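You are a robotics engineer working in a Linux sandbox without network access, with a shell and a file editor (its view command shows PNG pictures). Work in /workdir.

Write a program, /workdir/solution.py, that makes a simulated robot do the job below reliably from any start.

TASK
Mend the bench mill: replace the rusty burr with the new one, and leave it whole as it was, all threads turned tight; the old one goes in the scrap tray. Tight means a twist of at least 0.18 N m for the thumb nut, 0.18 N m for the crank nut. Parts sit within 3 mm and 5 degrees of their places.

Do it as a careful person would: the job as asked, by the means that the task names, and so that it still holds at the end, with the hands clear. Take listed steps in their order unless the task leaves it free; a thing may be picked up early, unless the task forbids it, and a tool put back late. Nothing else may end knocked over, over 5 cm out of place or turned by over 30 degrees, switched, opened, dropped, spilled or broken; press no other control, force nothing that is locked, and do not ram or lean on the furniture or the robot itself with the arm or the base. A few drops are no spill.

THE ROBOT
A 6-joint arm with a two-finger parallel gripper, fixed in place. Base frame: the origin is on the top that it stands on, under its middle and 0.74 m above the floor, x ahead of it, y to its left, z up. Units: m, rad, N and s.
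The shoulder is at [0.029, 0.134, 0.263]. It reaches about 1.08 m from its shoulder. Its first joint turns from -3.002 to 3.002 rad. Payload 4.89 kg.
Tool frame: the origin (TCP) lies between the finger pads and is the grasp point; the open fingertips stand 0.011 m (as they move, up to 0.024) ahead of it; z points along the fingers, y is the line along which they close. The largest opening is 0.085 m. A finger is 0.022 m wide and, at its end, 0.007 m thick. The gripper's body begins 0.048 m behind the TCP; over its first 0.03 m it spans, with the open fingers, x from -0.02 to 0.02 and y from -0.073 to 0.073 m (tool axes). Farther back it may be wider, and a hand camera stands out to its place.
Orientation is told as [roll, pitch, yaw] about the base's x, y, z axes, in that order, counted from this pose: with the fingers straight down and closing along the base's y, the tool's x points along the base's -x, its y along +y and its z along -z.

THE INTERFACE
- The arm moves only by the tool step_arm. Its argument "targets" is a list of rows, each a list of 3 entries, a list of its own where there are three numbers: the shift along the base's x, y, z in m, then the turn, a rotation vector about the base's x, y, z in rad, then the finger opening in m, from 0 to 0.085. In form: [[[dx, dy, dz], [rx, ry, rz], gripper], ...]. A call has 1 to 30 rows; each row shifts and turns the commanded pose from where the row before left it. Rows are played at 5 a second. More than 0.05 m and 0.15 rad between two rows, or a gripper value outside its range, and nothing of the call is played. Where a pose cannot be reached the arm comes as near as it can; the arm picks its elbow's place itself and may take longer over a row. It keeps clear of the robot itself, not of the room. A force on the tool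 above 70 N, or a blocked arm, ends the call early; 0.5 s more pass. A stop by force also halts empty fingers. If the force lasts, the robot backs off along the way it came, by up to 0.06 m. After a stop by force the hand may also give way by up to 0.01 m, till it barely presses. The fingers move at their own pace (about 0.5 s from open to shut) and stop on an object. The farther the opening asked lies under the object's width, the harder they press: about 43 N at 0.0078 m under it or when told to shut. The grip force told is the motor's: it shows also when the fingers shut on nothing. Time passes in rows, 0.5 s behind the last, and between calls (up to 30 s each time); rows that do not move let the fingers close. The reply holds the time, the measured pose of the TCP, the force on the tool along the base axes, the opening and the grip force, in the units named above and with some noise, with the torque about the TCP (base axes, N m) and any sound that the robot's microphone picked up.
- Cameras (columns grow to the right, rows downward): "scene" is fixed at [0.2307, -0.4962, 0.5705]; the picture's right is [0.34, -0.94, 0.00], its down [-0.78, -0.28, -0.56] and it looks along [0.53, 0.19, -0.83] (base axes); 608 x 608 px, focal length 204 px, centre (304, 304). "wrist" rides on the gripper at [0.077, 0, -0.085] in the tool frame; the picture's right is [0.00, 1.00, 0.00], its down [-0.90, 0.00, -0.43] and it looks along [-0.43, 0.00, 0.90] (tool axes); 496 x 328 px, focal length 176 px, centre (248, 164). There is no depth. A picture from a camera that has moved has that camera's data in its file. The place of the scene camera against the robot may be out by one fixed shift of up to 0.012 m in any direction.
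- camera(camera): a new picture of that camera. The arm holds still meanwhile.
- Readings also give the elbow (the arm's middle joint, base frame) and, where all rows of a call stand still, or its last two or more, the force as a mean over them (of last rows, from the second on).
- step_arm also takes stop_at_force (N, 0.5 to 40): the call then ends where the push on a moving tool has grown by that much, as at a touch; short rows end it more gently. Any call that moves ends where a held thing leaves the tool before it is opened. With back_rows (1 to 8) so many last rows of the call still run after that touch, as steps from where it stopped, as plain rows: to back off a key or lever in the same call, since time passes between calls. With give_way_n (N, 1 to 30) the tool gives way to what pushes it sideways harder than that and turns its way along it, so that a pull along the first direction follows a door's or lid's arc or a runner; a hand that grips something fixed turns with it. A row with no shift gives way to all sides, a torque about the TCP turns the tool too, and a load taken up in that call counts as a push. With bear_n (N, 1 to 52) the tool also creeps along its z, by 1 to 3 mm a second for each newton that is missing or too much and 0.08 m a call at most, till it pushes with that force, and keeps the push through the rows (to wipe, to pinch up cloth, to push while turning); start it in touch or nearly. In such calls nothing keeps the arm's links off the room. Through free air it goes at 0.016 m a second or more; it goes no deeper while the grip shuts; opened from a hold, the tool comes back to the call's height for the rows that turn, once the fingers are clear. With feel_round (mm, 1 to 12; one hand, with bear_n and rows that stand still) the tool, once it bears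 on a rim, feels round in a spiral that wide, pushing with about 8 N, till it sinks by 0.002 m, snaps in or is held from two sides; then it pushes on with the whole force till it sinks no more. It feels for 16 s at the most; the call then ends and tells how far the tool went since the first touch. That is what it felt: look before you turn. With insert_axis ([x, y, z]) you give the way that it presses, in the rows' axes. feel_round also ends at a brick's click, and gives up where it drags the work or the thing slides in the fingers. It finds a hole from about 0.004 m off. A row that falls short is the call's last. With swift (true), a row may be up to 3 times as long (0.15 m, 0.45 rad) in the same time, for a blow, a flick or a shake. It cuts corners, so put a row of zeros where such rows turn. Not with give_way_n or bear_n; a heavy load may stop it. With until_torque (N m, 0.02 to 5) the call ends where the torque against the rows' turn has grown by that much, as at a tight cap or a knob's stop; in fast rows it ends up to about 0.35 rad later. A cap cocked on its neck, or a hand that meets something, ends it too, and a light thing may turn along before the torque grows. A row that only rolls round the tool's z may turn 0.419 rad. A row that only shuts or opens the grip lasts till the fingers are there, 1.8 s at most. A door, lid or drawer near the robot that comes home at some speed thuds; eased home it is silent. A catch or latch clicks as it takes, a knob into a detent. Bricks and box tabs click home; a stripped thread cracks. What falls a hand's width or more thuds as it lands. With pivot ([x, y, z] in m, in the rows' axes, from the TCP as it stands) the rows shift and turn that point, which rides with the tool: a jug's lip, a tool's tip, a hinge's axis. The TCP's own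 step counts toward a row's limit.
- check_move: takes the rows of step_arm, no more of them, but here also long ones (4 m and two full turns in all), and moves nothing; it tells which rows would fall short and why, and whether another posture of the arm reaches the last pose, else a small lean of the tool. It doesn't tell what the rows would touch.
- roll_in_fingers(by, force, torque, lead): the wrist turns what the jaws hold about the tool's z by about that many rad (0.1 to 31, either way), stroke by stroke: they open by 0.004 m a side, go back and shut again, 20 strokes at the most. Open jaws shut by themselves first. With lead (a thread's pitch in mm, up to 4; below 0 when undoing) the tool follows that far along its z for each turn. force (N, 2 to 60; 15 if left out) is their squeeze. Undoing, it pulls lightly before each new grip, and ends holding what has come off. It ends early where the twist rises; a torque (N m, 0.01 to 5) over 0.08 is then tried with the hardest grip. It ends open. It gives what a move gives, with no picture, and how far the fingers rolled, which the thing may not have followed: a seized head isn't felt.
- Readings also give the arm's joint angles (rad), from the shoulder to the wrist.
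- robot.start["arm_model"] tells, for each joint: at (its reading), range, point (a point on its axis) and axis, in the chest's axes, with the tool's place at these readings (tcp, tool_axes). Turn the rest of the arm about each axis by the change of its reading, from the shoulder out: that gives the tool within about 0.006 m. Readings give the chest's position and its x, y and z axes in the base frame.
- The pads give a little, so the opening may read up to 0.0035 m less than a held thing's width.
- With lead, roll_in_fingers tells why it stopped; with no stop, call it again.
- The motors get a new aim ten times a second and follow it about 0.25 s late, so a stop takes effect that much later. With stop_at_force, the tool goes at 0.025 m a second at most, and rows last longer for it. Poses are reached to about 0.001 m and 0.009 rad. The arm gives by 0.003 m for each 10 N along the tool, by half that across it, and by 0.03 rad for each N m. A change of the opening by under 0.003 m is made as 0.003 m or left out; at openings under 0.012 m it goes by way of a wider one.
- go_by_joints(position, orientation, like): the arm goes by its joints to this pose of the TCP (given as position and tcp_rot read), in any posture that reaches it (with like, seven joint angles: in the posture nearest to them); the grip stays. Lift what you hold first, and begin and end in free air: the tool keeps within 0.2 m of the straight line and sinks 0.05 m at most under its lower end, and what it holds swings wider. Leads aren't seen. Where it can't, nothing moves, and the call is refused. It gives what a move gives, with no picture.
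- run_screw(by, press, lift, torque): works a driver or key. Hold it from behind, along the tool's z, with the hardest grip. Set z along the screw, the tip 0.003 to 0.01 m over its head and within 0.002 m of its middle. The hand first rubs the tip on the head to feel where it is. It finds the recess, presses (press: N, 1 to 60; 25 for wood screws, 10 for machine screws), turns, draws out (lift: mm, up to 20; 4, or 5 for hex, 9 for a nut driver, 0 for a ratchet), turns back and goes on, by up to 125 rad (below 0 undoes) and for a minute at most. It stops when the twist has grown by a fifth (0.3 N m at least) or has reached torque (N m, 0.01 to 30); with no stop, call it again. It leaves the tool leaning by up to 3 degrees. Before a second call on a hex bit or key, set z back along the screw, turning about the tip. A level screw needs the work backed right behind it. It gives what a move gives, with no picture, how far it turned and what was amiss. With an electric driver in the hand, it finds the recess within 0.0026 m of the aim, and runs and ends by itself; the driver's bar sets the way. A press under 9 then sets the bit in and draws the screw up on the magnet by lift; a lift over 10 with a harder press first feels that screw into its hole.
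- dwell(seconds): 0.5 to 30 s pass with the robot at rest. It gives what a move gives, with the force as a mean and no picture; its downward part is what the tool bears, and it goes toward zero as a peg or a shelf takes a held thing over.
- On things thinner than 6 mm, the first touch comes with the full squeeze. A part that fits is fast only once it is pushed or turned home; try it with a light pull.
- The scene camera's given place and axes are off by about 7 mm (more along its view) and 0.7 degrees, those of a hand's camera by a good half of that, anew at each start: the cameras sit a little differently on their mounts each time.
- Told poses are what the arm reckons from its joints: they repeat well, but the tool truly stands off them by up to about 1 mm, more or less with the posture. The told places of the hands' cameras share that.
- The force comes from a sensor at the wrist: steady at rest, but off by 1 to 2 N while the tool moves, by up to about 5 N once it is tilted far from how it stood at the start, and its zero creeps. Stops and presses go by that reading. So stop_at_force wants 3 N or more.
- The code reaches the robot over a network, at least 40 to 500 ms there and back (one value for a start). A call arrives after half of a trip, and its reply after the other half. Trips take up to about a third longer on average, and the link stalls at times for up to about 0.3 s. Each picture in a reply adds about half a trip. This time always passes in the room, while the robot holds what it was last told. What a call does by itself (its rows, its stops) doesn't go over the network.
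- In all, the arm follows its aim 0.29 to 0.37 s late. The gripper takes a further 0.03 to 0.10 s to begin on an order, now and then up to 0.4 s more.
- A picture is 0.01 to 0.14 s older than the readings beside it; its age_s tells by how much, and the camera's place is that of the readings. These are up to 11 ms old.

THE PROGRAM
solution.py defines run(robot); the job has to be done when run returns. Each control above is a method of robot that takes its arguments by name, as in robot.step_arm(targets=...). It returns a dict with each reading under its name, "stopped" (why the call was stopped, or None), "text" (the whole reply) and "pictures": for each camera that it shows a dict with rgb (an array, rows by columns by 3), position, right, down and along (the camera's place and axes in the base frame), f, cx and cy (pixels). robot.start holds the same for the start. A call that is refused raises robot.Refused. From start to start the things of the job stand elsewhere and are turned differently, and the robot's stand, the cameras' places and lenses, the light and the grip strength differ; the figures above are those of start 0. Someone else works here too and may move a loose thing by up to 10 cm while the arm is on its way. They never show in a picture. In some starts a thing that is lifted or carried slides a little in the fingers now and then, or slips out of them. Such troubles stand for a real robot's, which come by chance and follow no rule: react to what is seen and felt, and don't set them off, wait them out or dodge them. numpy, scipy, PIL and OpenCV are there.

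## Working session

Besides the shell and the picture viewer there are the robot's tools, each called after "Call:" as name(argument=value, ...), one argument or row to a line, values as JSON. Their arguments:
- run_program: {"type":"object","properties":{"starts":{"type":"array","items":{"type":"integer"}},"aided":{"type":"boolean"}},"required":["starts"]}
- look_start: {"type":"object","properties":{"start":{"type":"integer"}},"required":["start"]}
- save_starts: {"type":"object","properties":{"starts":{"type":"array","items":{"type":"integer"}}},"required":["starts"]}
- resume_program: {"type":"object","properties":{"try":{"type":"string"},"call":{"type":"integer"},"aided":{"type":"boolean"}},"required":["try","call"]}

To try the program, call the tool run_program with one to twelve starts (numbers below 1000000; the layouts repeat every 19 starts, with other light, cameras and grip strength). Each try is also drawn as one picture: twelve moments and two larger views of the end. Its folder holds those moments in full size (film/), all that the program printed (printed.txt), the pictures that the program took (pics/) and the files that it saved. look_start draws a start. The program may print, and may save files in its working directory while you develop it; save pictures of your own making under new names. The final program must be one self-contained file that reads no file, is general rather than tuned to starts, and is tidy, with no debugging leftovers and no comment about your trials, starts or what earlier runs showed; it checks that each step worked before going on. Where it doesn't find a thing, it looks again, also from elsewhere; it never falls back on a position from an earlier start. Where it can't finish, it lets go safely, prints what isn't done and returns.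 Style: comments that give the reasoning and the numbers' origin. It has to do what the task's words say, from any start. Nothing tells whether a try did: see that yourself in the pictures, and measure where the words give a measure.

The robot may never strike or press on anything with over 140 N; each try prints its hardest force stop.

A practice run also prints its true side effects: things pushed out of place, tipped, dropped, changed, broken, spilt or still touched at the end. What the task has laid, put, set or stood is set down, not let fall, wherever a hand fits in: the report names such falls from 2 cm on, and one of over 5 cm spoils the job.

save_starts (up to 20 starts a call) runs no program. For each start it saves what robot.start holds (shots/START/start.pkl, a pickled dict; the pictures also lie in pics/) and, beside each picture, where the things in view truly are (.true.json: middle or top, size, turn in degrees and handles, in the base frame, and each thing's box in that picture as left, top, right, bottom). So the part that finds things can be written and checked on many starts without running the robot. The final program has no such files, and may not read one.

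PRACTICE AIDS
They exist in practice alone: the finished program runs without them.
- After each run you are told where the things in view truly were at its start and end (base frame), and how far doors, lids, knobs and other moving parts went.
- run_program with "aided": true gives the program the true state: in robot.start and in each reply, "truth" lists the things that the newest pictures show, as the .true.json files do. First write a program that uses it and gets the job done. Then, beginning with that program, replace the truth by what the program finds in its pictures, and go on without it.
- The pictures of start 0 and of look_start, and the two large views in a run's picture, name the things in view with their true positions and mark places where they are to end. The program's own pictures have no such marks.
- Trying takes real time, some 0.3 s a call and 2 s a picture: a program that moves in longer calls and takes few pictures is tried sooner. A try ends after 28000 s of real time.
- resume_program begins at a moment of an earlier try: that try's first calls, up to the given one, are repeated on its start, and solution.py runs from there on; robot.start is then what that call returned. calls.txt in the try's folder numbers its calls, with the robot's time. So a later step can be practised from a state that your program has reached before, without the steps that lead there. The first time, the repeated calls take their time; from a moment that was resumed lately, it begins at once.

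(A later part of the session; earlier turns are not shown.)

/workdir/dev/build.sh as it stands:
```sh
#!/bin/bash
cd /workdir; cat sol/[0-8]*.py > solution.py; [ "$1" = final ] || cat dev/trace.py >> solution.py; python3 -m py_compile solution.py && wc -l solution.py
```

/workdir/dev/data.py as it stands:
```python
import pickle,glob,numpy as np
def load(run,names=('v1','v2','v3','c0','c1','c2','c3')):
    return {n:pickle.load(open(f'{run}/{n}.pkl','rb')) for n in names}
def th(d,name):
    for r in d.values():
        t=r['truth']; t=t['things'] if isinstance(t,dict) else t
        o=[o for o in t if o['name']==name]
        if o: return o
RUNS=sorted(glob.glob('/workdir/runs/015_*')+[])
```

Call:
run_program(
  starts=[300,301,302,303,304,305,306,307,308,309],
  aided=false,
)

```text
start 300: the program ran to its end; ended at 1372 s after 488 calls; force stops 0; side effects: none; picture: runs/040_start300/film.png
truly, at the start (base frame, m): bench mill middle [0.321, -0.345, 0.089], turned 22.0 degrees; grinding cone middle [0.321, -0.345, 0.086], turned 22.0 degrees; burr middle [0.102, -0.339, 0.011], turned 72.0 degrees; copper hopper middle [0.321, -0.345, 0.123], turned 22.0 degrees; mill crank middle [0.305, -0.306, 0.173], turned 112.0 degrees; thumb nut middle [0.255, -0.373, 0.112], turned 22.0 degrees; thumb nut middle [0.388, -0.318, 0.112], turned 22.0 degrees; crank nut middle [0.321, -0.345, 0.174], turned 22.0 degrees; rusty burr middle [0.321, -0.345, 0.087], turned 22.0 degrees; burr scrap top [0.602, -0.33, 0.004], turned 0.0 degrees; white grounds cup middle [0.487, -0.545, 0.019], turned -14.0 degrees; scrap tray middle [0.602, -0.33, 0.013], turned 0.0 degrees
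truly, at the end (base frame, m): bench mill middle [0.32, -0.342, 0.089], turned 22.0 degrees; grinding cone middle [0.32, -0.342, 0.086], turned 22.0 degrees; copper hopper middle [0.319, -0.342, 0.123], turned 22.0 degrees; mill crank middle [0.304, -0.303, 0.172], turned 112.0 degrees; thumb nut middle [0.253, -0.369, 0.112], turned -66.0 degrees; thumb nut middle [0.387, -0.315, 0.112], turned 10.0 degrees; crank nut middle [0.32, -0.342, 0.174], turned -149.0 degrees; rusty burr middle [0.601, -0.326, 0.015], turned 21.0 degrees; burr scrap top [0.602, -0.33, 0.004], turned 0.0 degrees; leaflet middle [0.497, -0.052, 0.133], turned -7.0 degrees
The mill has its new burr and is whole again; the rusty burr is in the tray.

start 301: the program ran to its end; ended at 1307 s after 534 calls; force stops 0; side effects: none; picture: runs/040_start301/film.png
truly, at the start (base frame, m): bench mill middle [0.462, -0.275, 0.089], turned -13.0 degrees; grinding cone middle [0.462, -0.275, 0.086], turned -13.0 degrees; burr middle [0.26, -0.313, 0.011], turned -108.0 degrees; copper hopper middle [0.462, -0.275, 0.123], turned -13.0 degrees; mill crank middle [0.472, -0.233, 0.173], turned 77.0 degrees; thumb nut middle [0.392, -0.258, 0.112], turned -13.0 degrees; thumb nut middle [0.532, -0.292, 0.112], turned -13.0 degrees; crank nut middle [0.462, -0.275, 0.174], turned -13.0 degrees; rusty burr middle [0.462, -0.275, 0.087], turned -13.0 degrees; burr scrap top [0.752, -0.33, 0.004], turned 0.0 degrees; leaflet middle [0.756, 0.023, 0.133], turned 1.0 degrees
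truly, at the end (base frame, m): bench mill middle [0.461, -0.273, 0.089], turned -14.0 degrees; burr middle [0.461, -0.273, 0.087], turned -109.0 degrees; copper hopper middle [0.461, -0.274, 0.123], turned -14.0 degrees; mill crank middle [0.472, -0.233, 0.172], turned 74.0 degrees; thumb nut middle [0.391, -0.256, 0.112], turned -112.0 degrees; thumb nut middle [0.531, -0.291, 0.112], turned -96.0 degrees; crank nut middle [0.461, -0.273, 0.174], turned 179.0 degrees; rusty burr middle [0.753, -0.326, 0.015], turned -19.0 degrees; burr scrap top [0.752, -0.33, 0.004], turned 0.0 degrees; leaflet middle [0.756, 0.023, 0.133], turned 1.0 degrees
Trouble: the hopper slipped out of the fingers.
The mill has its new burr and is whole again; the rusty burr is in the tray.

start 302: the program ran to its end; ended at 1457 s after 500 calls; force stops 0; side effects: none; picture: runs/040_start302/film.png
truly, at the start (base frame, m): bench mill middle [0.41, -0.4, 0.089], turned -33.0 degrees; grinding cone middle [0.41, -0.4, 0.086], turned -33.0 degrees; burr middle [0.205, -0.38, 0.011], turned 43.0 degrees; copper hopper middle [0.41, -0.4, 0.123], turned -33.0 degrees; mill crank middle [0.433, -0.365, 0.173], turned 57.0 degrees; thumb nut middle [0.35, -0.361, 0.112], turned -33.0 degrees; thumb nut middle [0.471, -0.439, 0.112], turned -33.0 degrees; crank nut middle [0.41, -0.4, 0.174], turned -33.0 degrees; rusty burr middle [0.41, -0.4, 0.087], turned -33.0 degrees; burr scrap top [0.652, -0.38, 0.004], turned 0.0 degrees; leaflet middle [0.52, -0.094, 0.133], turned 20.0 degrees
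truly, at the end (base frame, m): bench mill middle [0.41, -0.399, 0.089], turned -33.0 degrees; grinding cone middle [0.41, -0.399, 0.086], turned -33.0 degrees; burr middle [0.41, -0.399, 0.087], turned -32.0 degrees; copper hopper middle [0.409, -0.399, 0.123], turned -33.0 degrees; mill crank middle [0.434, -0.364, 0.172], turned 55.0 degrees; thumb nut middle [0.35, -0.36, 0.112], turned 1.0 degrees; thumb nut middle [0.47, -0.438, 0.112], turned -25.0 degrees; crank nut middle [0.41, -0.399, 0.174], turned -81.0 degrees; rusty burr middle [0.65, -0.376, 0.015], turned -4.0 degrees; burr scrap top [0.652, -0.38, 0.004], turned 0.0 degrees; leaflet middle [0.52, -0.094, 0.133], turned 20.0 degrees
The mill has its new burr and is whole again; the rusty burr is in the tray.

start 303: the program ran to its end; ended at 1318 s after 511 calls; force stops 0; side effects: burr crank is still touched; picture: runs/040_start303/film.png
truly, at the start (base frame, m): bench mill middle [0.532, -0.411, 0.089], turned 16.0 degrees; grinding cone middle [0.532, -0.411, 0.086], turned 16.0 degrees; burr middle [0.261, -0.354, 0.011], turned 57.0 degrees; copper hopper middle [0.532, -0.411, 0.123], turned 16.0 degrees; mill crank middle [0.52, -0.37, 0.173], turned 106.0 degrees; thumb nut middle [0.463, -0.431, 0.112], turned 16.0 degrees; thumb nut middle [0.601, -0.392, 0.112], turned 16.0 degrees; crank nut middle [0.532, -0.411, 0.174], turned 16.0 degrees; rusty burr middle [0.532, -0.411, 0.087], turned 16.0 degrees; burr scrap top [0.752, -0.38, 0.004], turned 0.0 degrees; leaflet middle [0.784, -0.129, 0.133], turned 18.0 degrees
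truly, at the end (base frame, m): bench mill middle [0.532, -0.411, 0.089], turned 16.0 degrees; grinding cone middle [0.532, -0.411, 0.086], turned 16.0 degrees; burr middle [0.261, -0.354, 0.011], turned 57.0 degrees; copper hopper middle [0.431, -0.191, 0.025], turned 14.0 degrees; mill crank middle [0.512, -0.293, 0.236], turned 105.0 degrees; thumb nut middle [0.477, -0.27, 0.008], turned 35.0 degrees; thumb nut middle [0.732, -0.492, 0.008], turned 61.0 degrees; crank nut middle [0.412, -0.292, 0.008], turned 168.0 degrees; rusty burr middle [0.532, -0.411, 0.087], turned 16.0 degrees; burr scrap top [0.752, -0.38, 0.004], turned 0.0 degrees; leaflet middle [0.784, -0.129, 0.133], turned 18.0 degrees; scrap tray middle [0.752, -0.38, 0.013], turned 0.0 degrees; white grounds cup middle [0.637, -0.595, 0.019], turned -14.0 degrees
Trouble: the crank slipped out of the fingers.
Trouble: the hand has no room at the crank.
Trouble: the hand has no room at the crank.
Trouble: the hand has no room at the crank.
Trouble: the hand has no room at the crank.
Trouble: the hand has no room at the crank.
Trouble: the hand has no room at the crank.
Trouble: the hand has no room at the crank.
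Trouble: the thumb nut slipped out of the fingers.
Trouble: the hand has no room at the thumb nut.
Trouble: the thumb nut lies nowhere loose, so it has dropped onto its post.
Trouble: there is no room to put the crank down.
Trouble: there is no room to put the crank down.
Trouble: there is no room to put the crank down.
Trouble: there is no room to put the crank down.
Trouble: there is no room to put the crank down.
Trouble: there is no room to put the crank down.
Trouble: there is no room to put the crank down.
Trouble: there is no room to put the crank down.
The job is not done: eight tries at a step failed. crank nut: table, not mill, crank: hand, not mill, thumb nut: table, not mill, thumb nut: table, not mill, hopper: table, not mill, rusty burr: mill, not tray, new burr: table, not mill
Trouble: there is no room to put the crank down.
Trouble: there is no room to put the crank down.
Trouble: there is no room to put the crank down.
Trouble: there is no room to put the crank down.
Trouble: there is no room to put the crank down.
Trouble: there is no room to put the crank down.
Trouble: there is no room to put the crank down.
Trouble: there is no room to put the crank down.
The hand could not be taken clear.

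start 304: the program ran to its end; ended at 1211 s after 505 calls; force stops 0; side effects: none; picture: runs/040_start304/film.png
truly, at the start (base frame, m): bench mill middle [0.435, -0.452, 0.089], turned -5.0 degrees; grinding cone middle [0.435, -0.452, 0.086], turned -5.0 degrees; burr middle [0.264, -0.538, 0.011], turned 171.0 degrees; copper hopper middle [0.435, -0.452, 0.123], turned -5.0 degrees; mill crank middle [0.438, -0.41, 0.173], turned 85.0 degrees; thumb nut middle [0.363, -0.446, 0.112], turned -5.0 degrees; thumb nut middle [0.507, -0.458, 0.112], turned -5.0 degrees; crank nut middle [0.435, -0.452, 0.174], turned -5.0 degrees; rusty burr middle [0.435, -0.452, 0.087], turned -5.0 degrees; burr scrap top [0.652, -0.38, 0.004], turned 0.0 degrees
truly, at the end (base frame, m): bench mill middle [0.435, -0.451, 0.089], turned -5.0 degrees; grinding cone middle [0.435, -0.451, 0.086], turned -5.0 degrees; burr middle [0.435, -0.45, 0.087], turned 81.0 degrees; copper hopper middle [0.434, -0.451, 0.123], turned -5.0 degrees; mill crank middle [0.436, -0.409, 0.172], turned 87.0 degrees; thumb nut middle [0.363, -0.445, 0.112], turned -22.0 degrees; thumb nut middle [0.506, -0.457, 0.112], turned 75.0 degrees; crank nut middle [0.435, -0.451, 0.174], turned 90.0 degrees; rusty burr middle [0.65, -0.375, 0.015], turned -5.0 degrees; burr scrap top [0.652, -0.38, 0.004], turned 0.0 degrees; leaflet middle [0.481, -0.064, 0.133], turned -5.0 degrees
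The mill has its new burr and is whole again; the rusty burr is in the tray.

start 305: the program ran to its end; ended at 1424 s after 511 calls; force stops 0; side effects: none; picture: runs/040_start305/film.png
truly, at the start (base frame, m): bench mill middle [0.501, -0.326, 0.089], turned -10.0 degrees; burr middle [0.271, -0.344, 0.011], turned 89.0 degrees; copper hopper middle [0.501, -0.326, 0.123], turned -10.0 degrees; mill crank middle [0.508, -0.284, 0.173], turned 80.0 degrees; thumb nut middle [0.43, -0.314, 0.112], turned -10.0 degrees; thumb nut middle [0.572, -0.338, 0.112], turned -10.0 degrees; crank nut middle [0.501, -0.326, 0.174], turned -10.0 degrees; rusty burr middle [0.501, -0.326, 0.087], turned -10.0 degrees; burr scrap top [0.702, -0.33, 0.004], turned 0.0 degrees; leaflet middle [0.64, -0.006, 0.133], turned -2.0 degrees
truly, at the end (base frame, m): bench mill middle [0.501, -0.325, 0.089], turned -10.0 degrees; burr middle [0.501, -0.325, 0.087], turned 57.0 degrees; copper hopper middle [0.501, -0.325, 0.123], turned -10.0 degrees; mill crank middle [0.509, -0.283, 0.172], turned 78.0 degrees; thumb nut middle [0.43, -0.312, 0.112], turned -8.0 degrees; thumb nut middle [0.572, -0.337, 0.112], turned -91.0 degrees; crank nut middle [0.501, -0.325, 0.174], turned -160.0 degrees; rusty burr middle [0.701, -0.325, 0.015], turned -7.0 degrees; burr scrap top [0.702, -0.33, 0.004], turned 0.0 degrees; leaflet middle [0.64, -0.006, 0.133], turned -2.0 degrees
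The mill has its new burr and is whole again; the rusty burr is in the tray.

start 306: the program ran to its end; ended at 1226 s after 504 calls; force stops 0; side effects: none; picture: runs/040_start306/film.png
truly, at the start (base frame, m): bench mill middle [0.419, -0.402, 0.089], turned -3.0 degrees; grinding cone middle [0.419, -0.402, 0.086], turned -3.0 degrees; burr middle [0.261, -0.229, 0.011], turned -52.0 degrees; copper hopper middle [0.419, -0.402, 0.123], turned -3.0 degrees; mill crank middle [0.422, -0.359, 0.173], turned 87.0 degrees; thumb nut middle [0.348, -0.398, 0.112], turned -3.0 degrees; thumb nut middle [0.491, -0.406, 0.112], turned -3.0 degrees; crank nut middle [0.419, -0.402, 0.174], turned -3.0 degrees; rusty burr middle [0.419, -0.402, 0.087], turned -3.0 degrees; burr scrap top [0.631, -0.239, 0.004], turned 76.0 degrees; white grounds cup middle [0.587, -0.495, 0.019], turned -14.0 degrees; scrap tray middle [0.631, -0.239, 0.013], turned 76.0 degrees
truly, at the end (base frame, m): bench mill middle [0.419, -0.4, 0.089], turned -3.0 degrees; grinding cone middle [0.419, -0.399, 0.086], turned -3.0 degrees; burr middle [0.419, -0.4, 0.087], turned -98.0 degrees; copper hopper middle [0.42, -0.399, 0.123], turned -3.0 degrees; mill crank middle [0.422, -0.358, 0.172], turned 86.0 degrees; thumb nut middle [0.348, -0.396, 0.112], turned -105.0 degrees; thumb nut middle [0.491, -0.403, 0.112], turned 1.0 degrees; crank nut middle [0.419, -0.4, 0.174], turned 159.0 degrees; rusty burr middle [0.63, -0.234, 0.015], turned 64.0 degrees; burr scrap top [0.631, -0.239, 0.004], turned 76.0 degrees; leaflet middle [0.711, 0.038, 0.133], turned 12.0 degrees
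The mill has its new burr and is whole again; the rusty burr is in the tray.

start 307: the program ran to its end; ended at 1313 s after 498 calls; force stops 0; side effects: none; picture: runs/040_start307/film.png
truly, at the start (base frame, m): bench mill middle [0.543, -0.387, 0.089], turned -12.0 degrees; grinding cone middle [0.543, -0.387, 0.086], turned -12.0 degrees; burr middle [0.568, -0.227, 0.011], turned 78.0 degrees; copper hopper middle [0.543, -0.387, 0.123], turned -12.0 degrees; mill crank middle [0.552, -0.345, 0.173], turned 78.0 degrees; thumb nut middle [0.473, -0.372, 0.112], turned -12.0 degrees; thumb nut middle [0.614, -0.402, 0.112], turned -12.0 degrees; crank nut middle [0.543, -0.387, 0.174], turned -12.0 degrees; burr scrap top [0.752, -0.33, 0.004], turned 0.0 degrees
truly, at the end (base frame, m): bench mill middle [0.543, -0.386, 0.089], turned -12.0 degrees; grinding cone middle [0.543, -0.386, 0.086], turned -12.0 degrees; burr middle [0.543, -0.386, 0.087], turned -5.0 degrees; copper hopper middle [0.542, -0.387, 0.123], turned -12.0 degrees; mill crank middle [0.552, -0.345, 0.172], turned 77.0 degrees; thumb nut middle [0.473, -0.371, 0.112], turned -30.0 degrees; thumb nut middle [0.613, -0.402, 0.112], turned 42.0 degrees; crank nut middle [0.543, -0.386, 0.174], turned -171.0 degrees; rusty burr middle [0.753, -0.326, 0.015], turned -16.0 degrees; burr scrap top [0.752, -0.33, 0.004], turned 0.0 degrees; leaflet middle [0.637, -0.046, 0.133], turned 11.0 degrees
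The mill has its new burr and is whole again; the rusty burr is in the tray.

start 308: the program ran to its end; ended at 1258 s after 503 calls; force stops 0; side effects: none; picture: runs/040_start308/film.png
truly, at the start (base frame, m): bench mill middle [0.468, -0.367, 0.089], turned 29.0 degrees; grinding cone middle [0.468, -0.367, 0.086], turned 29.0 degrees; burr middle [0.159, -0.434, 0.011], turned -31.0 degrees; copper hopper middle [0.468, -0.367, 0.123], turned 29.0 degrees; mill crank middle [0.447, -0.33, 0.173], turned 119.0 degrees; thumb nut middle [0.405, -0.402, 0.112], turned 29.0 degrees; thumb nut middle [0.531, -0.332, 0.112], turned 29.0 degrees; crank nut middle [0.468, -0.367, 0.174], turned 29.0 degrees; burr scrap top [0.702, -0.38, 0.004], turned 0.0 degrees; leaflet middle [0.726, -0.108, 0.133], turned -7.0 degrees
truly, at the end (base frame, m): bench mill middle [0.466, -0.365, 0.089], turned 29.0 degrees; grinding cone middle [0.466, -0.365, 0.086], turned 29.0 degrees; burr middle [0.466, -0.365, 0.087], turned 168.0 degrees; copper hopper middle [0.467, -0.365, 0.123], turned 29.0 degrees; mill crank middle [0.444, -0.329, 0.172], turned 121.0 degrees; thumb nut middle [0.403, -0.4, 0.112], turned 33.0 degrees; thumb nut middle [0.529, -0.33, 0.112], turned 8.0 degrees; crank nut middle [0.466, -0.365, 0.174], turned -160.0 degrees; rusty burr middle [0.699, -0.378, 0.015], turned 24.0 degrees; burr scrap top [0.702, -0.38, 0.004], turned 0.0 degrees; leaflet middle [0.726, -0.108, 0.133], turned -7.0 degrees
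The mill has its new burr and is whole again; the rusty burr is in the tray.

start 309: the program ran to its end; ended at 1206 s after 508 calls; force stops 0; side effects: none; picture: runs/040_start309/film.png
truly, at the start (base frame, m): bench mill middle [0.481, -0.373, 0.089], turned 24.0 degrees; grinding cone middle [0.481, -0.373, 0.086], turned 24.0 degrees; burr middle [0.175, -0.312, 0.011], turned -39.0 degrees; copper hopper middle [0.481, -0.373, 0.123], turned 24.0 degrees; mill crank middle [0.464, -0.334, 0.173], turned 114.0 degrees; thumb nut middle [0.415, -0.402, 0.112], turned 24.0 degrees; thumb nut middle [0.547, -0.344, 0.112], turned 24.0 degrees; crank nut middle [0.481, -0.373, 0.174], turned 24.0 degrees; burr scrap top [0.702, -0.38, 0.004], turned 0.0 degrees; leaflet middle [0.645, -0.078, 0.133], turned 17.0 degrees
truly, at the end (base frame, m): bench mill middle [0.48, -0.372, 0.089], turned 23.0 degrees; grinding cone middle [0.48, -0.372, 0.086], turned 23.0 degrees; burr middle [0.48, -0.372, 0.087], turned -121.0 degrees; copper hopper middle [0.48, -0.371, 0.123], turned 23.0 degrees; mill crank middle [0.464, -0.333, 0.172], turned 112.0 degrees; thumb nut middle [0.414, -0.4, 0.112], turned 12.0 degrees; thumb nut middle [0.546, -0.343, 0.112], turned 9.0 degrees; crank nut middle [0.48, -0.372, 0.174], turned -176.0 degrees; rusty burr middle [0.701, -0.378, 0.015], turned 28.0 degrees; burr scrap top [0.702, -0.38, 0.004], turned 0.0 degrees; leaflet middle [0.645, -0.078, 0.133], turned 17.0 degrees
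The mill has its new burr and is whole again; the rusty burr is in the tray.
```

View /workdir/runs/040_start303/film.png

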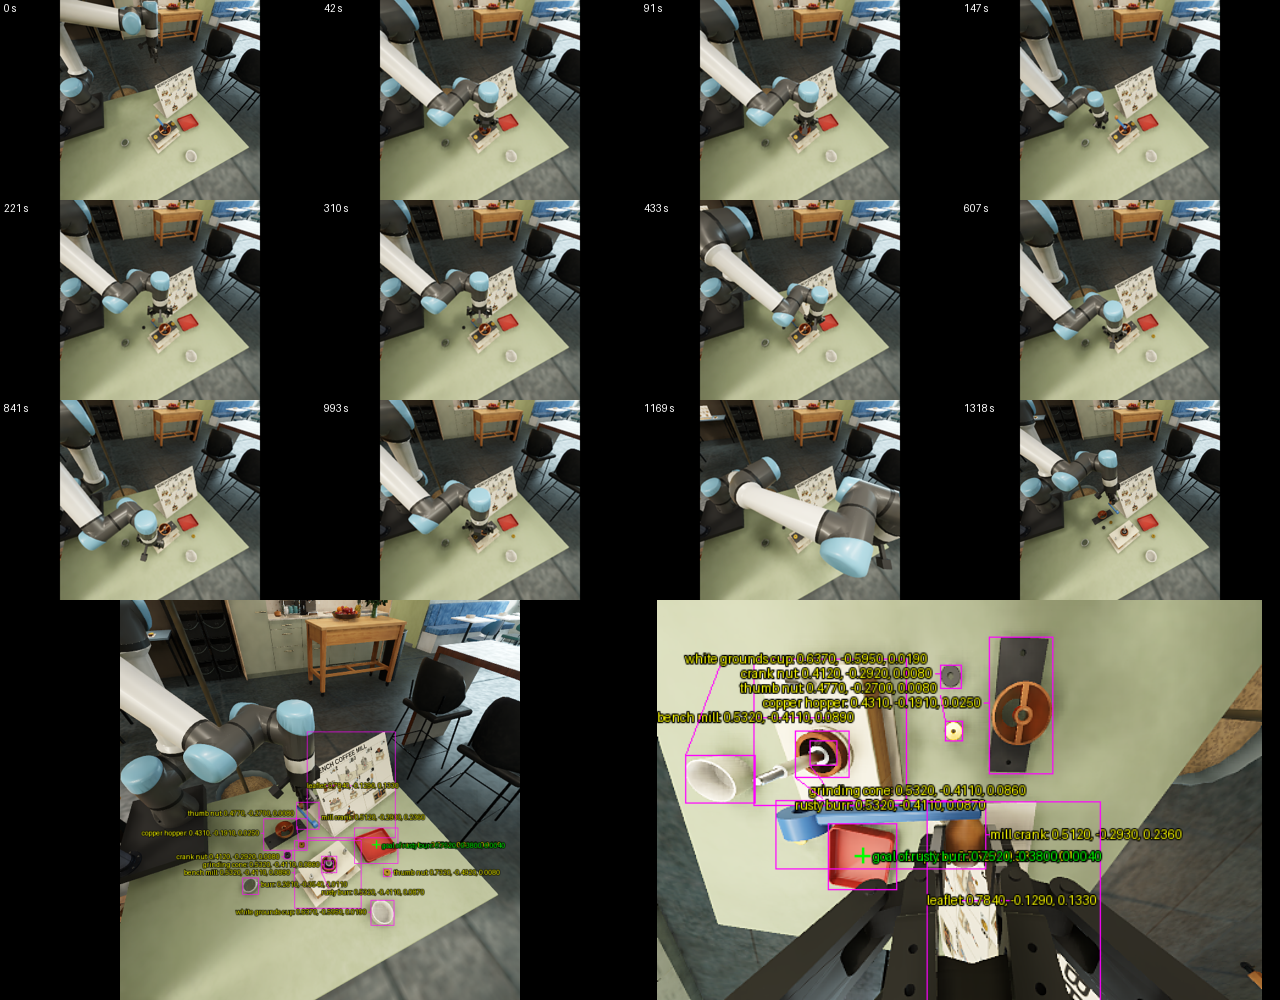

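```bash
cd /workdir && ls runs/040_start303 runs/040_start303/pics | head -40; ls runs/040_start303/pics | wc -l; cut -c1-170 runs/040_start303/calls.txt | sed -n 1,130p; cat dev/trace.py; cat dev/lib.py
```

```text
runs/040_start303:
calls.txt
film
film.png
pics
printed.txt
solution.py

runs/040_start303/pics:
000_scene.json
000_scene.png
000_wrist.json
000_wrist.png
002_wrist.json
002_wrist.png
005_wrist.json
005_wrist.png
009_wrist.json
009_wrist.png
012_wrist.json
012_wrist.png
014_wrist.json
014_wrist.png
016_wrist.json
016_wrist.png
019_wrist.json
019_wrist.png
022_wrist.json
022_wrist.png
072_wrist.json
072_wrist.png
087_wrist.json
087_wrist.png
091_wrist.json
091_wrist.png
093_wrist.json
093_wrist.png
096_wrist.json
096_wrist.png
103_wrist.json
216
1 3.3 s step_arm
2 3.4 s camera
3 8.4 s step_arm
4 8.6 s camera
5 15.4 s step_arm
6 19.2 s step_arm
7 19.3 s camera
8 22.2 s step_arm
9 22.4 s camera
10 24.2 s step_arm
11 24.4 s camera
12 26.2 s step_arm
13 26.3 s camera
14 28.2 s step_arm
15 28.3 s camera
16 35.2 s step_arm
17 35.4 s camera
18 37.4 s step_arm
19 42.2 s step_arm
20 43.3 s step_arm
21 44.5 s step_arm
22 45.8 s step_arm
23 47.6 s step_arm
24 48.7 s step_arm
25 50.1 s step_arm
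26 55.0 s step_arm
27 56.0 s step_arm
28 63.9 s step_arm
29 64.8 s step_arm
30 72.7 s step_arm
31 73.7 s step_arm
32 82.0 s step_arm
33 83.0 s step_arm
34 91.0 s step_arm
35 92.0 s step_arm
36 99.9 s step_arm
37 100.8 s step_arm
38 108.8 s step_arm
39 109.7 s step_arm
40 118.0 s step_arm
41 119.0 s step_arm
42 126.9 s step_arm
43 127.9 s step_arm
44 129.2 s step_arm
45 130.3 s step_arm
46 131.3 s step_arm
47 131.5 s check_move
48 138.2 s step_arm
49 140.0 s step_arm
50 144.1 s step_arm
51 145.3 s step_arm
52 146.5 s step_arm
53 149.7 s step_arm
54 149.8 s camera
55 151.2 s step_arm
56 156.8 s step_arm
57 158.7 s step_arm
58 161.3 s step_arm
59 162.2 s step_arm
60 162.4 s check_move
61 164.4 s step_arm
62 169.5 s step_arm
63 170.5 s step_arm
64 173.2 s step_arm
65 174.4 s step_arm
66 177.5 s step_arm
67 177.6 s camera
68 178.4 s check_move
69 182.0 s step_arm
70 182.1 s camera
71 187.2 s step_arm
72 187.3 s camera
73 192.4 s step_arm
74 192.5 s camera
75 194.5 s step_arm
76 197.2 s step_arm
77 198.2 s step_arm
78 204.9 s step_arm
79 206.1 s step_arm
80 206.2 s camera
81 206.8 s check_move
82 210.2 s step_arm
83 210.3 s camera
84 215.4 s step_arm
85 215.5 s camera
86 220.6 s step_arm
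87 220.7 s camera
88 223.3 s step_arm
89 226.0 s step_arm
90 227.0 s step_arm
91 233.7 s step_arm
92 234.9 s step_arm
93 235.0 s camera
94 235.6 s check_move
95 238.9 s step_arm
96 239.1 s camera
97 244.2 s step_arm
98 244.3 s camera
99 249.3 s step_arm
100 249.5 s camera
101 252.0 s step_arm
102 254.7 s step_arm
103 255.6 s step_arm
104 262.4 s step_arm
105 263.5 s step_arm
106 263.7 s camera
107 264.4 s check_move
108 267.7 s step_arm
109 267.8 s camera
110 272.9 s step_arm
111 273.1 s camera
112 278.1 s step_arm
113 278.3 s camera
114 280.7 s step_arm
115 283.4 s step_arm
116 284.4 s step_arm
117 291.1 s step_arm
118 292.2 s step_arm
119 292.4 s camera
120 293.0 s check_move
121 296.3 s step_arm
122 296.5 s camera
123 301.6 s step_arm
124 301.7 s camera
125 306.7 s step_arm
126 306.9 s camera
127 309.5 s step_arm
128 312.3 s step_arm
129 313.2 s step_arm
130 320.0 s step_arm

# ---- development tracing only
import pickle as _pk, functools as _ft, sys as _sys
np.set_printoptions(precision=4, suppress=True, linewidth=250)
_LOG=open('trace.txt','w'); _J={'seen':set()}
def _w(*a): print(*a,file=_LOG,flush=True)
def _stack():
    f=_sys._getframe(2); n=[]
    while f:
        if f.f_code.co_name in Job.__dict__: n.append(f.f_code.co_name)
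        f=f.f_back
    return '<'.join(n[:2])
class _Spy:
    def __init__(s,r): s.r=r; s.start=r.start; s.Refused=r.Refused; s.n=0
    def __getattr__(s,k):
        fn=getattr(s.r,k)
        def call(**kw):
            s.n+=1; r=fn(**kw)
            if k=='camera':
                r['pictures']['wrist']['n']=s.n
                _pk.dump(dict(r,arm={a:b for a,b in _J['job'].arm.now.items() if a not in('pictures','truth')},mount=_J['job'].arm.mount.copy(),eye=(_J['job'].arm.eye[0],_J['job'].arm.eye[1].as_rotvec())),open('p%04d.pkl'%s.n,'wb'))
                t=r.get('truth') or []; t=t['things'] if isinstance(t,dict) else t
                ch=[(o['name'],o.get('centre'),o.get('yaw'),o.get('tilt')) for o in t]
                new=[c for c in ch if str(c) not in _J.setdefault('seen',set())]; _J['seen'].update(map(str,ch))
                _w('#%d PIC'%s.n,_stack(),*new)
            elif k=='step_arm':
                _w('#%d %.1f'%(s.n,r['time_s']),_stack(),np.array(r['position'])*1e3,r['tcp_rot'],'F',r['contact_force'],'Mz',r['moment'][2],'w',r['width'],'j1',r['joint angles'][0],
                   ' '.join(a for a in kw if a!='targets'),(r['stopped'] or '')[:90],r.get('sound',''),r.get('the tool went since the first touch',''))
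            return r
        return call
_fit=fit
def fit(views,solids,pose,*a,**k):
    p,q=_fit(views,solids,pose,*a,**k); S=np.array([1e3,1e3,57.2958]); _w('   fit',_stack(),(np.array(pose)*S).round(1),'->',(p*S).round(2),'%.2f'%q,(views[0].mount*1e3).round(1) if len(views)>1 else ''); return p,q
_search=search
def search(*a,**k):
    f=_search(*a,**k); _w('   search',_stack(),[(round(float(s),2),(p*[1e3,1e3,57.3]).round().tolist()) for s,p in f[:2]]); return f
_init=Job.__init__
def _i(s,r): _J['job']=s; _init(s,r)
Job.__init__=_i
_persist=Job.persist
def _p(s,step,*parts):
    _w('==',step.__name__,*[p.name for p in parts]); _pk.dump({k:v for k,v in s.__dict__.items() if k!='arm'}|{'mount':s.arm.mount},open('state%04d.pkl'%s.arm.robot.n,'wb')) if False else None
    return _persist(s,step,*parts)
Job.persist=_p
_ti=Trouble.__init__
def _t(s,*a): _w('!! TROUBLE',*a); _ti(s,*a)
Trouble.__init__=_t
_run=run
def run(robot):
    _run(_Spy(robot)); print('sim end', _J['job'].arm.now['time_s'])
import sys; sys.path.insert(0,'/workdir/dev')
from data import *
import glob
for f in sorted(glob.glob('/workdir/sol/[0-8]*.py')): exec(compile(open(f).read(),f,'exec'))
np.set_printoptions(precision=2,suppress=True,linewidth=220)
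def overlay(view,solids,pose,scale=4,box=None):
    im=cv2.resize(np.clip(view.image,0,255).astype(np.uint8),None,fx=scale,fy=scale,interpolation=cv2.INTER_CUBIC)[...,::-1].copy()
    allp=[]
    for i,pts,px,ac in visible_edges(view,solids,pose):
        seen,st=nearest_edges(view,px,ac,1.5); allp.append(px)
        for a,b,s in zip(px,seen,st):
            cv2.circle(im,tuple(np.round((a+.5)*scale-.5).astype(int)),1,(0,0,255),-1)
            if s>.1: cv2.circle(im,tuple(np.round((b+.5)*scale-.5).astype(int)),0,(255,255,0),-1)
    if box:
        c=(np.vstack(allp).min(0)+np.vstack(allp).max(0))/2*scale; im=cv2.getRectSubPix(im,box,tuple(map(float,c)))
    return im
def covers_from(pic,w=0.085):
    # tool frame from the nominal mount
    A=np.array([pic['right'],pic['down'],pic['along']]).T; M=np.array([[0,1,0],[-.902,0,-.431],[-.431,0,.902]]).T
    R=A@M.T; p=np.array(pic['position'])-R@[0.077,0,-0.085]
    tip=np.interp(w,[0.026,0.05,0.076,0.085],[0.0237,0.0208,0.0142,0.0107])
    out=[]
    for s in(-1,1):
        out.append(np.vstack([lattice([-.012,.012],[s*w/2,s*(w/2+.009)],[tip]),lattice([-.02,.02],[s*(w/2-.004),s*(w/2+.032)],[tip-.05]),lattice([-.02,.02],[s*.01,s*.07],[-.08])])@R.T+p)
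    out.append(lattice([-.02,.025],[-.04,.04],[-.048,-.08])@R.T+p)
    return out
def pk(run,n):
    d=pickle.load(open(f'/workdir/runs/{run}/p{n:04d}.pkl','rb')); a=d['arm']
    hand=[from_tool(p,np.array(a['position']),Rotation.from_euler('xyz',a['tcp_rot'])) for p in hand_shape(a['width'])[:3]]
    R=Rotation.from_euler('xyz',a['tcp_rot'])
    if 'eye' not in d:
        p0=pickle.load(open(f'/workdir/runs/{run}/p0002.pkl','rb')); q=p0['pictures']['wrist']; R0=Rotation.from_euler('xyz',p0['arm']['tcp_rot'])
        d['eye']=(R0.inv().apply(np.array(q['position'])-p0['arm']['position']),(R0.inv()*Rotation.from_matrix(np.array([q['right'],q['down'],q['along']]).T)).as_rotvec())
    v=View(d['pictures']['wrist'],a['position']+R.apply(d['eye'][0]),(R*Rotation.from_rotvec(d['eye'][1])).as_matrix(),d['mount'],hand); t=d.get('truth') or []; t=t['things'] if isinstance(t,dict) else t
    v.truth=t; v.arm=a; v.raw=np.asarray(d['pictures']['wrist']['rgb'],np.uint8); return v
def zoom(v,centre,size,scale,pts=()):
    c=v.project(np.array(centre,float)); M=np.array([[scale,0,size[0]/2-c[0]*scale],[0,scale,size[1]/2-c[1]*scale]])
    im=cv2.warpAffine(v.raw,M,size,flags=cv2.INTER_CUBIC)[...,::-1].copy()
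    for k,P in enumerate(pts):
        for p in v.project(np.array(P,float)): cv2.circle(im,tuple(np.round(M@[*p,1]).astype(int)),1,[(0,0,255),(0,255,0),(255,255,0),(255,0,255)][k%4],-1)
    return im
def grid(ims,cols,out='/tmp/m.png'):
    ims=list(ims)+[ims[0]*0]*(-len(ims)%cols); cv2.imwrite(out,np.vstack([np.hstack(ims[i:i+cols]) for i in range(0,len(ims),cols)]))
import re
def job(run):
    T=open(f'/workdir/runs/{run}/trace.txt').read()
    ns=[int(x) for x in re.findall(r'#(\d+) PIC survey',T)]; nxt=int(re.search(r'#(\d+) PIC (?:hover|pick)',T)[1])
    views=[pk(run,n) for n in ns]; m=pk(run,nxt).mount
    for v in views: v.mount=m
    class A(_Arm):
        def __init__(s,r): s.pivot=np.array([0.06,0.0]); s.aim=np.array([.5,-.3,.3]); s.yaw=s.lean=0; s.now={'position':[.6,.26,.35]}
        def reaches(s,*a): return True
    global Arm; Arm=A
    j=Job(None); p=[float(x) for x in re.findall(r'fit survey.*-> \[([^\]]*)\]',T)[-1].split()]
    j.mill=np.array([p[0]/1e3,p[1]/1e3,np.radians(p[2])])
    j.bench=Bench(views[:-5],views[-5:],j.mill[:2]); j.bench.forget(BODY[1],j.mill); j.views=views; b=j.bench; j.crowded=b.fixed[b.cells(lattice([0.24,0.29],span(-0.2,0.1),[0])[:,:2]+j.arm.pivot)].max()>0.1
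    j.tray=search_all(views, TRAY_MARKS, j.mill, TRAY_YAWS)[1]
    return j
_Arm=Arm
def showmap(j,H,pts=(),s=5):
    im=cv2.resize(cv2.applyColorMap((H/0.3*255).astype(np.uint8),cv2.COLORMAP_JET),None,fx=s,fy=s,interpolation=0)
    for p in pts:
        c=((np.array(p[:2])-j.bench.corner)/Bench.CELL+.5)*s; cv2.circle(im,(int(c[1]),int(c[0])),2,(255,255,255),-1)
    return im[::-1,::-1]
```

```bash
cd /workdir && ls runs/040_start303/pics/*.png | sed 's/.*\///' | tr '\n' ' '; echo; cat runs/040_start303/pics/087_wrist.json; echo; cut -c1-170 runs/040_start303/calls.txt | sed -n '420,520p' | awk '{printf "%s:%s:%s ", $1,$2,substr($4,1,3)}'; ls runs/040_start303/film
```

```text
000_scene.png 000_wrist.png 002_wrist.png 005_wrist.png 009_wrist.png 012_wrist.png 014_wrist.png 016_wrist.png 019_wrist.png 022_wrist.png 072_wrist.png 087_wrist.png 091_wrist.png 093_wrist.png 096_wrist.png 103_wrist.png 106_wrist.png 108_wrist.png 111_wrist.png 118_wrist.png 121_wrist.png 123_wrist.png 126_wrist.png 133_wrist.png 136_wrist.png 138_wrist.png 141_wrist.png 147_wrist.png 151_wrist.png 153_wrist.png 155_wrist.png 162_wrist.png 165_wrist.png 168_wrist.png 170_wrist.png 177_wrist.png 180_wrist.png 182_wrist.png 184_wrist.png 187_wrist.png 266_wrist.png 338_wrist.png 341_wrist.png 343_wrist.png 345_wrist.png 350_wrist.png 352_wrist.png 354_wrist.png 360_wrist.png 366_wrist.png 368_wrist.png 370_wrist.png 374_wrist.png 376_wrist.png 379_wrist.png 383_wrist.png 385_wrist.png 387_wrist.png 390_wrist.png 393_wrist.png 396_wrist.png 398_wrist.png 402_wrist.png 404_wrist.png 406_wrist.png 410_wrist.png 412_wrist.png 415_wrist.png 418_wrist.png 424_wrist.png 426_wrist.png 428_wrist.png 433_wrist.png 435_wrist.png 437_wrist.png 441_wrist.png 443_wrist.png 445_wrist.png 448_wrist.png 452_wrist.png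 454_wrist.png 456_wrist.png 461_wrist.png 463_wrist.png 465_wrist.png 469_wrist.png 471_wrist.png 473_wrist.png 476_wrist.png 479_wrist.png 481_wrist.png 483_wrist.png 488_wrist.png 490_wrist.png 492_wrist.png 496_wrist.png 498_wrist.png 501_wrist.png 504_wrist.png 525_wrist.png 529_wrist.png 540_wrist.png 545_wrist.png 547_wrist.png 549_wrist.png 554_wrist.png 556_wrist.png 558_wrist.png 
{"position": [0.5855, -0.1522, 0.385], "right": [0.832, -0.5549, -0.003], "down": [-0.5, -0.752, 0.4295], "along": [-0.2406, -0.3558, -0.9031], "f": 175.5, "cx": 248.0, "cy": 164.0, "age_s": 0.044}
420:1099.0:ste 421:1099.1:cam 422:1105.6:ste 423:1105.7:cam 424:1106.2:che 425:1111.8:ste 426:1111.9:cam 427:1117.0:ste 428:1117.1:cam 429:1122.2:ste 430:1122.4:cam 431:1126.5:che 432:1133.3:ste 433:1134.4:ste 434:1137.7:ste 435:1137.9:cam 436:1142.9:ste 437:1143.1:cam 438:1148.2:ste 439:1148.3:cam 440:1148.6:che 441:1155.4:ste 442:1158.1:ste 443:1158.3:cam 444:1163.4:ste 445:1163.5:cam 446:1168.6:ste 447:1168.7:cam 448:1169.8:ste 449:1173.2:ste 450:1173.3:cam 451:1175.3:ste 452:1182.1:ste 453:1184.8:ste 454:1185.9:ste 455:1187.1:ste 456:1188.4:ste 457:1190.1:ste 458:1191.3:ste 459:1192.7:ste 460:1196.8:ste 461:1198.6:ste 462:1200.0:ste 463:1201.1:ste 464:1202.2:ste 465:1202.4:che 466:1206.9:ste 467:1210.1:ste 468:1211.3:ste 469:1212.2:ste 470:1215.5:ste 471:1215.7:cam 472:1216.8:ste 473:1223.5:ste 474:1225.3:ste 475:1225.4:cam 476:1226.8:ste 477:1229.5:ste 478:1230.6:ste 479:1231.0:che 480:1234.5:ste 481:1238.7:ste 482:1240.0:ste 483:1241.1:ste 484:1247.5:ste 485:1247.6:cam 486:1248.2:che 487:1250.8:ste 488:1257.5:ste 489:1258.9:ste 490:1259.0:cam 491:1264.1:ste 492:1264.2:cam 493:1269.3:ste 494:1269.4:cam 495:1270.4:che 496:1277.2:ste 497:1278.8:ste 498:1282.3:ste 499:1282.5:cam 500:1287.5:ste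 501:1287.7:cam 502:1292.7:ste 503:1292.8:cam 504:1295.2:che 505:1298.4:ste 506:1304.9:ste 507:1309.1:ste 508:1310.9:ste 509:1313.1:ste 510:1316.1:ste 511:1317.7:ste 00_0s.png
01_42s.png
02_91s.png
03_147s.png
04_221s.png
05_310s.png
06_433s.png
07_607s.png
08_841s.png
09_993s.png
10_1169s.png
11_1318s.png
```

```bash
cd /workdir && python3 - <<'E'
import cv2,numpy as np
P='runs/040_start303/pics/%03d_wrist.png'
ns=[72,87,91,93,96,338,341,343,345,545,554,558]
ims=[cv2.imread(P%n) for n in ns]
for im,n in zip(ims,ns): cv2.putText(im,str(n),(5,20),0,0.7,(0,0,255),2)
cv2.imwrite('/tmp/m.png',np.vstack([np.hstack(ims[i:i+3]) for i in range(0,12,3)]))
E
```

```text
(no output)
```

View /tmp/m.png

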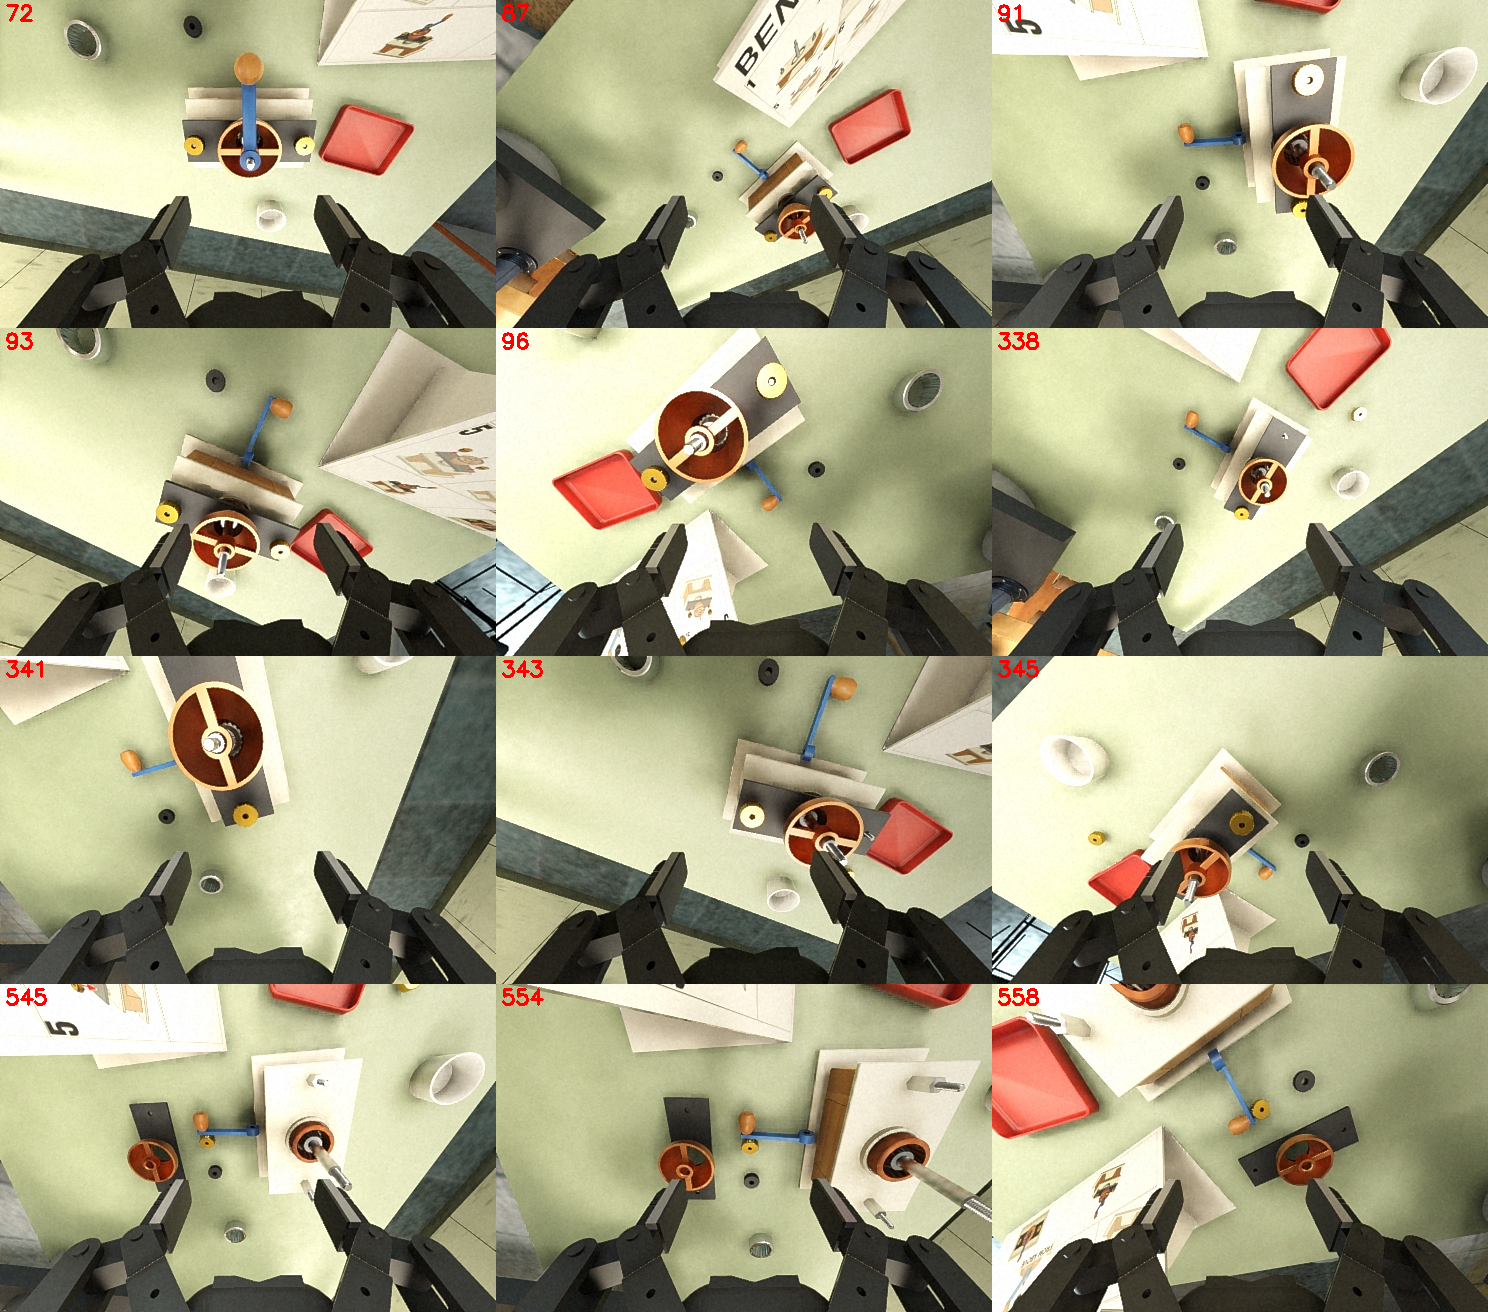

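```bash
cd /workdir && cp solution.py solution_final_v5.py.bak && dev/build.sh && cat dev/tv.sh dev/mkslip.sh
```

```text
1559 solution.py
#!/bin/bash
# compact trace view: run from to
sed -n "$2,$3p" /workdir/runs/$1/trace.txt | sed -e 's/  */ /g' -e 's/, /,/g' -e 's/\[ /[/g' -e 's/ \]/]/g' -e 's/ j1 [-0-9.]*//' -e 's/stopped in row \([0-9]*\): /STOP\1 /' -e 's/; the.*//' | cut -c1-${4:-175}
#!/bin/bash
# usage: mkslip.sh seed counts
cd /workdir; dev/build.sh && sed -i 's/for attempt in range(8):/for attempt in range(4):/' solution.py && cat dev/slip.py >> solution.py && echo "_SEED=$1; _COUNTS=$2" >> solution.py && python3 -m py_compile solution.py
```

Call:
run_program(
  starts=[303,301],
  aided=true,
)

```text
start 303: the program ran to its end; ended at 1788 s after 746 calls; force stops 0; side effects: none; picture: runs/041_start303/film.png
truly, at the start (base frame, m): bench mill middle [0.532, -0.411, 0.089], turned 16.0 degrees; grinding cone middle [0.532, -0.411, 0.086], turned 16.0 degrees; burr middle [0.261, -0.354, 0.011], turned 57.0 degrees; copper hopper middle [0.532, -0.411, 0.123], turned 16.0 degrees; mill crank middle [0.52, -0.37, 0.173], turned 106.0 degrees; thumb nut middle [0.463, -0.431, 0.112], turned 16.0 degrees; thumb nut middle [0.601, -0.392, 0.112], turned 16.0 degrees; crank nut middle [0.532, -0.411, 0.174], turned 16.0 degrees; rusty burr middle [0.532, -0.411, 0.087], turned 16.0 degrees; burr scrap top [0.752, -0.38, 0.004], turned 0.0 degrees; leaflet middle [0.784, -0.129, 0.133], turned 18.0 degrees
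truly, at the end (base frame, m): bench mill middle [0.531, -0.41, 0.089], turned 16.0 degrees; grinding cone middle [0.531, -0.41, 0.086], turned 16.0 degrees; burr middle [0.532, -0.411, 0.087], turned -57.0 degrees; copper hopper middle [0.532, -0.41, 0.123], turned 16.0 degrees; mill crank middle [0.52, -0.37, 0.172], turned 105.0 degrees; thumb nut middle [0.462, -0.43, 0.112], turned 130.0 degrees; thumb nut middle [0.601, -0.391, 0.112], turned -7.0 degrees; crank nut middle [0.531, -0.41, 0.174], turned -58.0 degrees; rusty burr middle [0.753, -0.375, 0.015], turned 10.0 degrees; burr scrap top [0.752, -0.38, 0.004], turned 0.0 degrees; leaflet middle [0.784, -0.129, 0.133], turned 18.0 degrees
Trouble: the hopper slipped out of the fingers.
Trouble: the fingers met something on the way down to the hopper.
Trouble: the crank nut has slid off the hand's axis.
The mill has its new burr and is whole again; the rusty burr is in the tray.
sim end 1788.2

start 301: the program ran to its end; ended at 1589 s after 642 calls; force stops 0; side effects: none; picture: runs/041_start301/film.png
truly, at the start (base frame, m): bench mill middle [0.462, -0.275, 0.089], turned -13.0 degrees; grinding cone middle [0.462, -0.275, 0.086], turned -13.0 degrees; burr middle [0.26, -0.313, 0.011], turned -108.0 degrees; copper hopper middle [0.462, -0.275, 0.123], turned -13.0 degrees; mill crank middle [0.472, -0.233, 0.173], turned 77.0 degrees; thumb nut middle [0.392, -0.258, 0.112], turned -13.0 degrees; thumb nut middle [0.532, -0.292, 0.112], turned -13.0 degrees; crank nut middle [0.462, -0.275, 0.174], turned -13.0 degrees; rusty burr middle [0.462, -0.275, 0.087], turned -13.0 degrees; burr scrap top [0.752, -0.33, 0.004], turned 0.0 degrees; leaflet middle [0.756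, 0.023, 0.133], turned 1.0 degrees
truly, at the end (base frame, m): bench mill middle [0.464, -0.274, 0.089], turned -13.0 degrees; burr middle [0.464, -0.274, 0.087], turned -106.0 degrees; copper hopper middle [0.464, -0.274, 0.123], turned -13.0 degrees; mill crank middle [0.473, -0.233, 0.172], turned 76.0 degrees; thumb nut middle [0.394, -0.257, 0.112], turned -108.0 degrees; thumb nut middle [0.534, -0.291, 0.112], turned -90.0 degrees; crank nut middle [0.464, -0.274, 0.174], turned -178.0 degrees; rusty burr middle [0.752, -0.325, 0.015], turned -9.0 degrees; burr scrap top [0.752, -0.33, 0.004], turned 0.0 degrees; leaflet middle [0.756, 0.023, 0.133], turned 1.0 degrees
Trouble: the thumb nut slipped out of the fingers.
Trouble: the thumb nut lies nowhere loose, so it has dropped onto its post.
The mill has its new burr and is whole again; the rusty burr is in the tray.
sim end 1589.1
```

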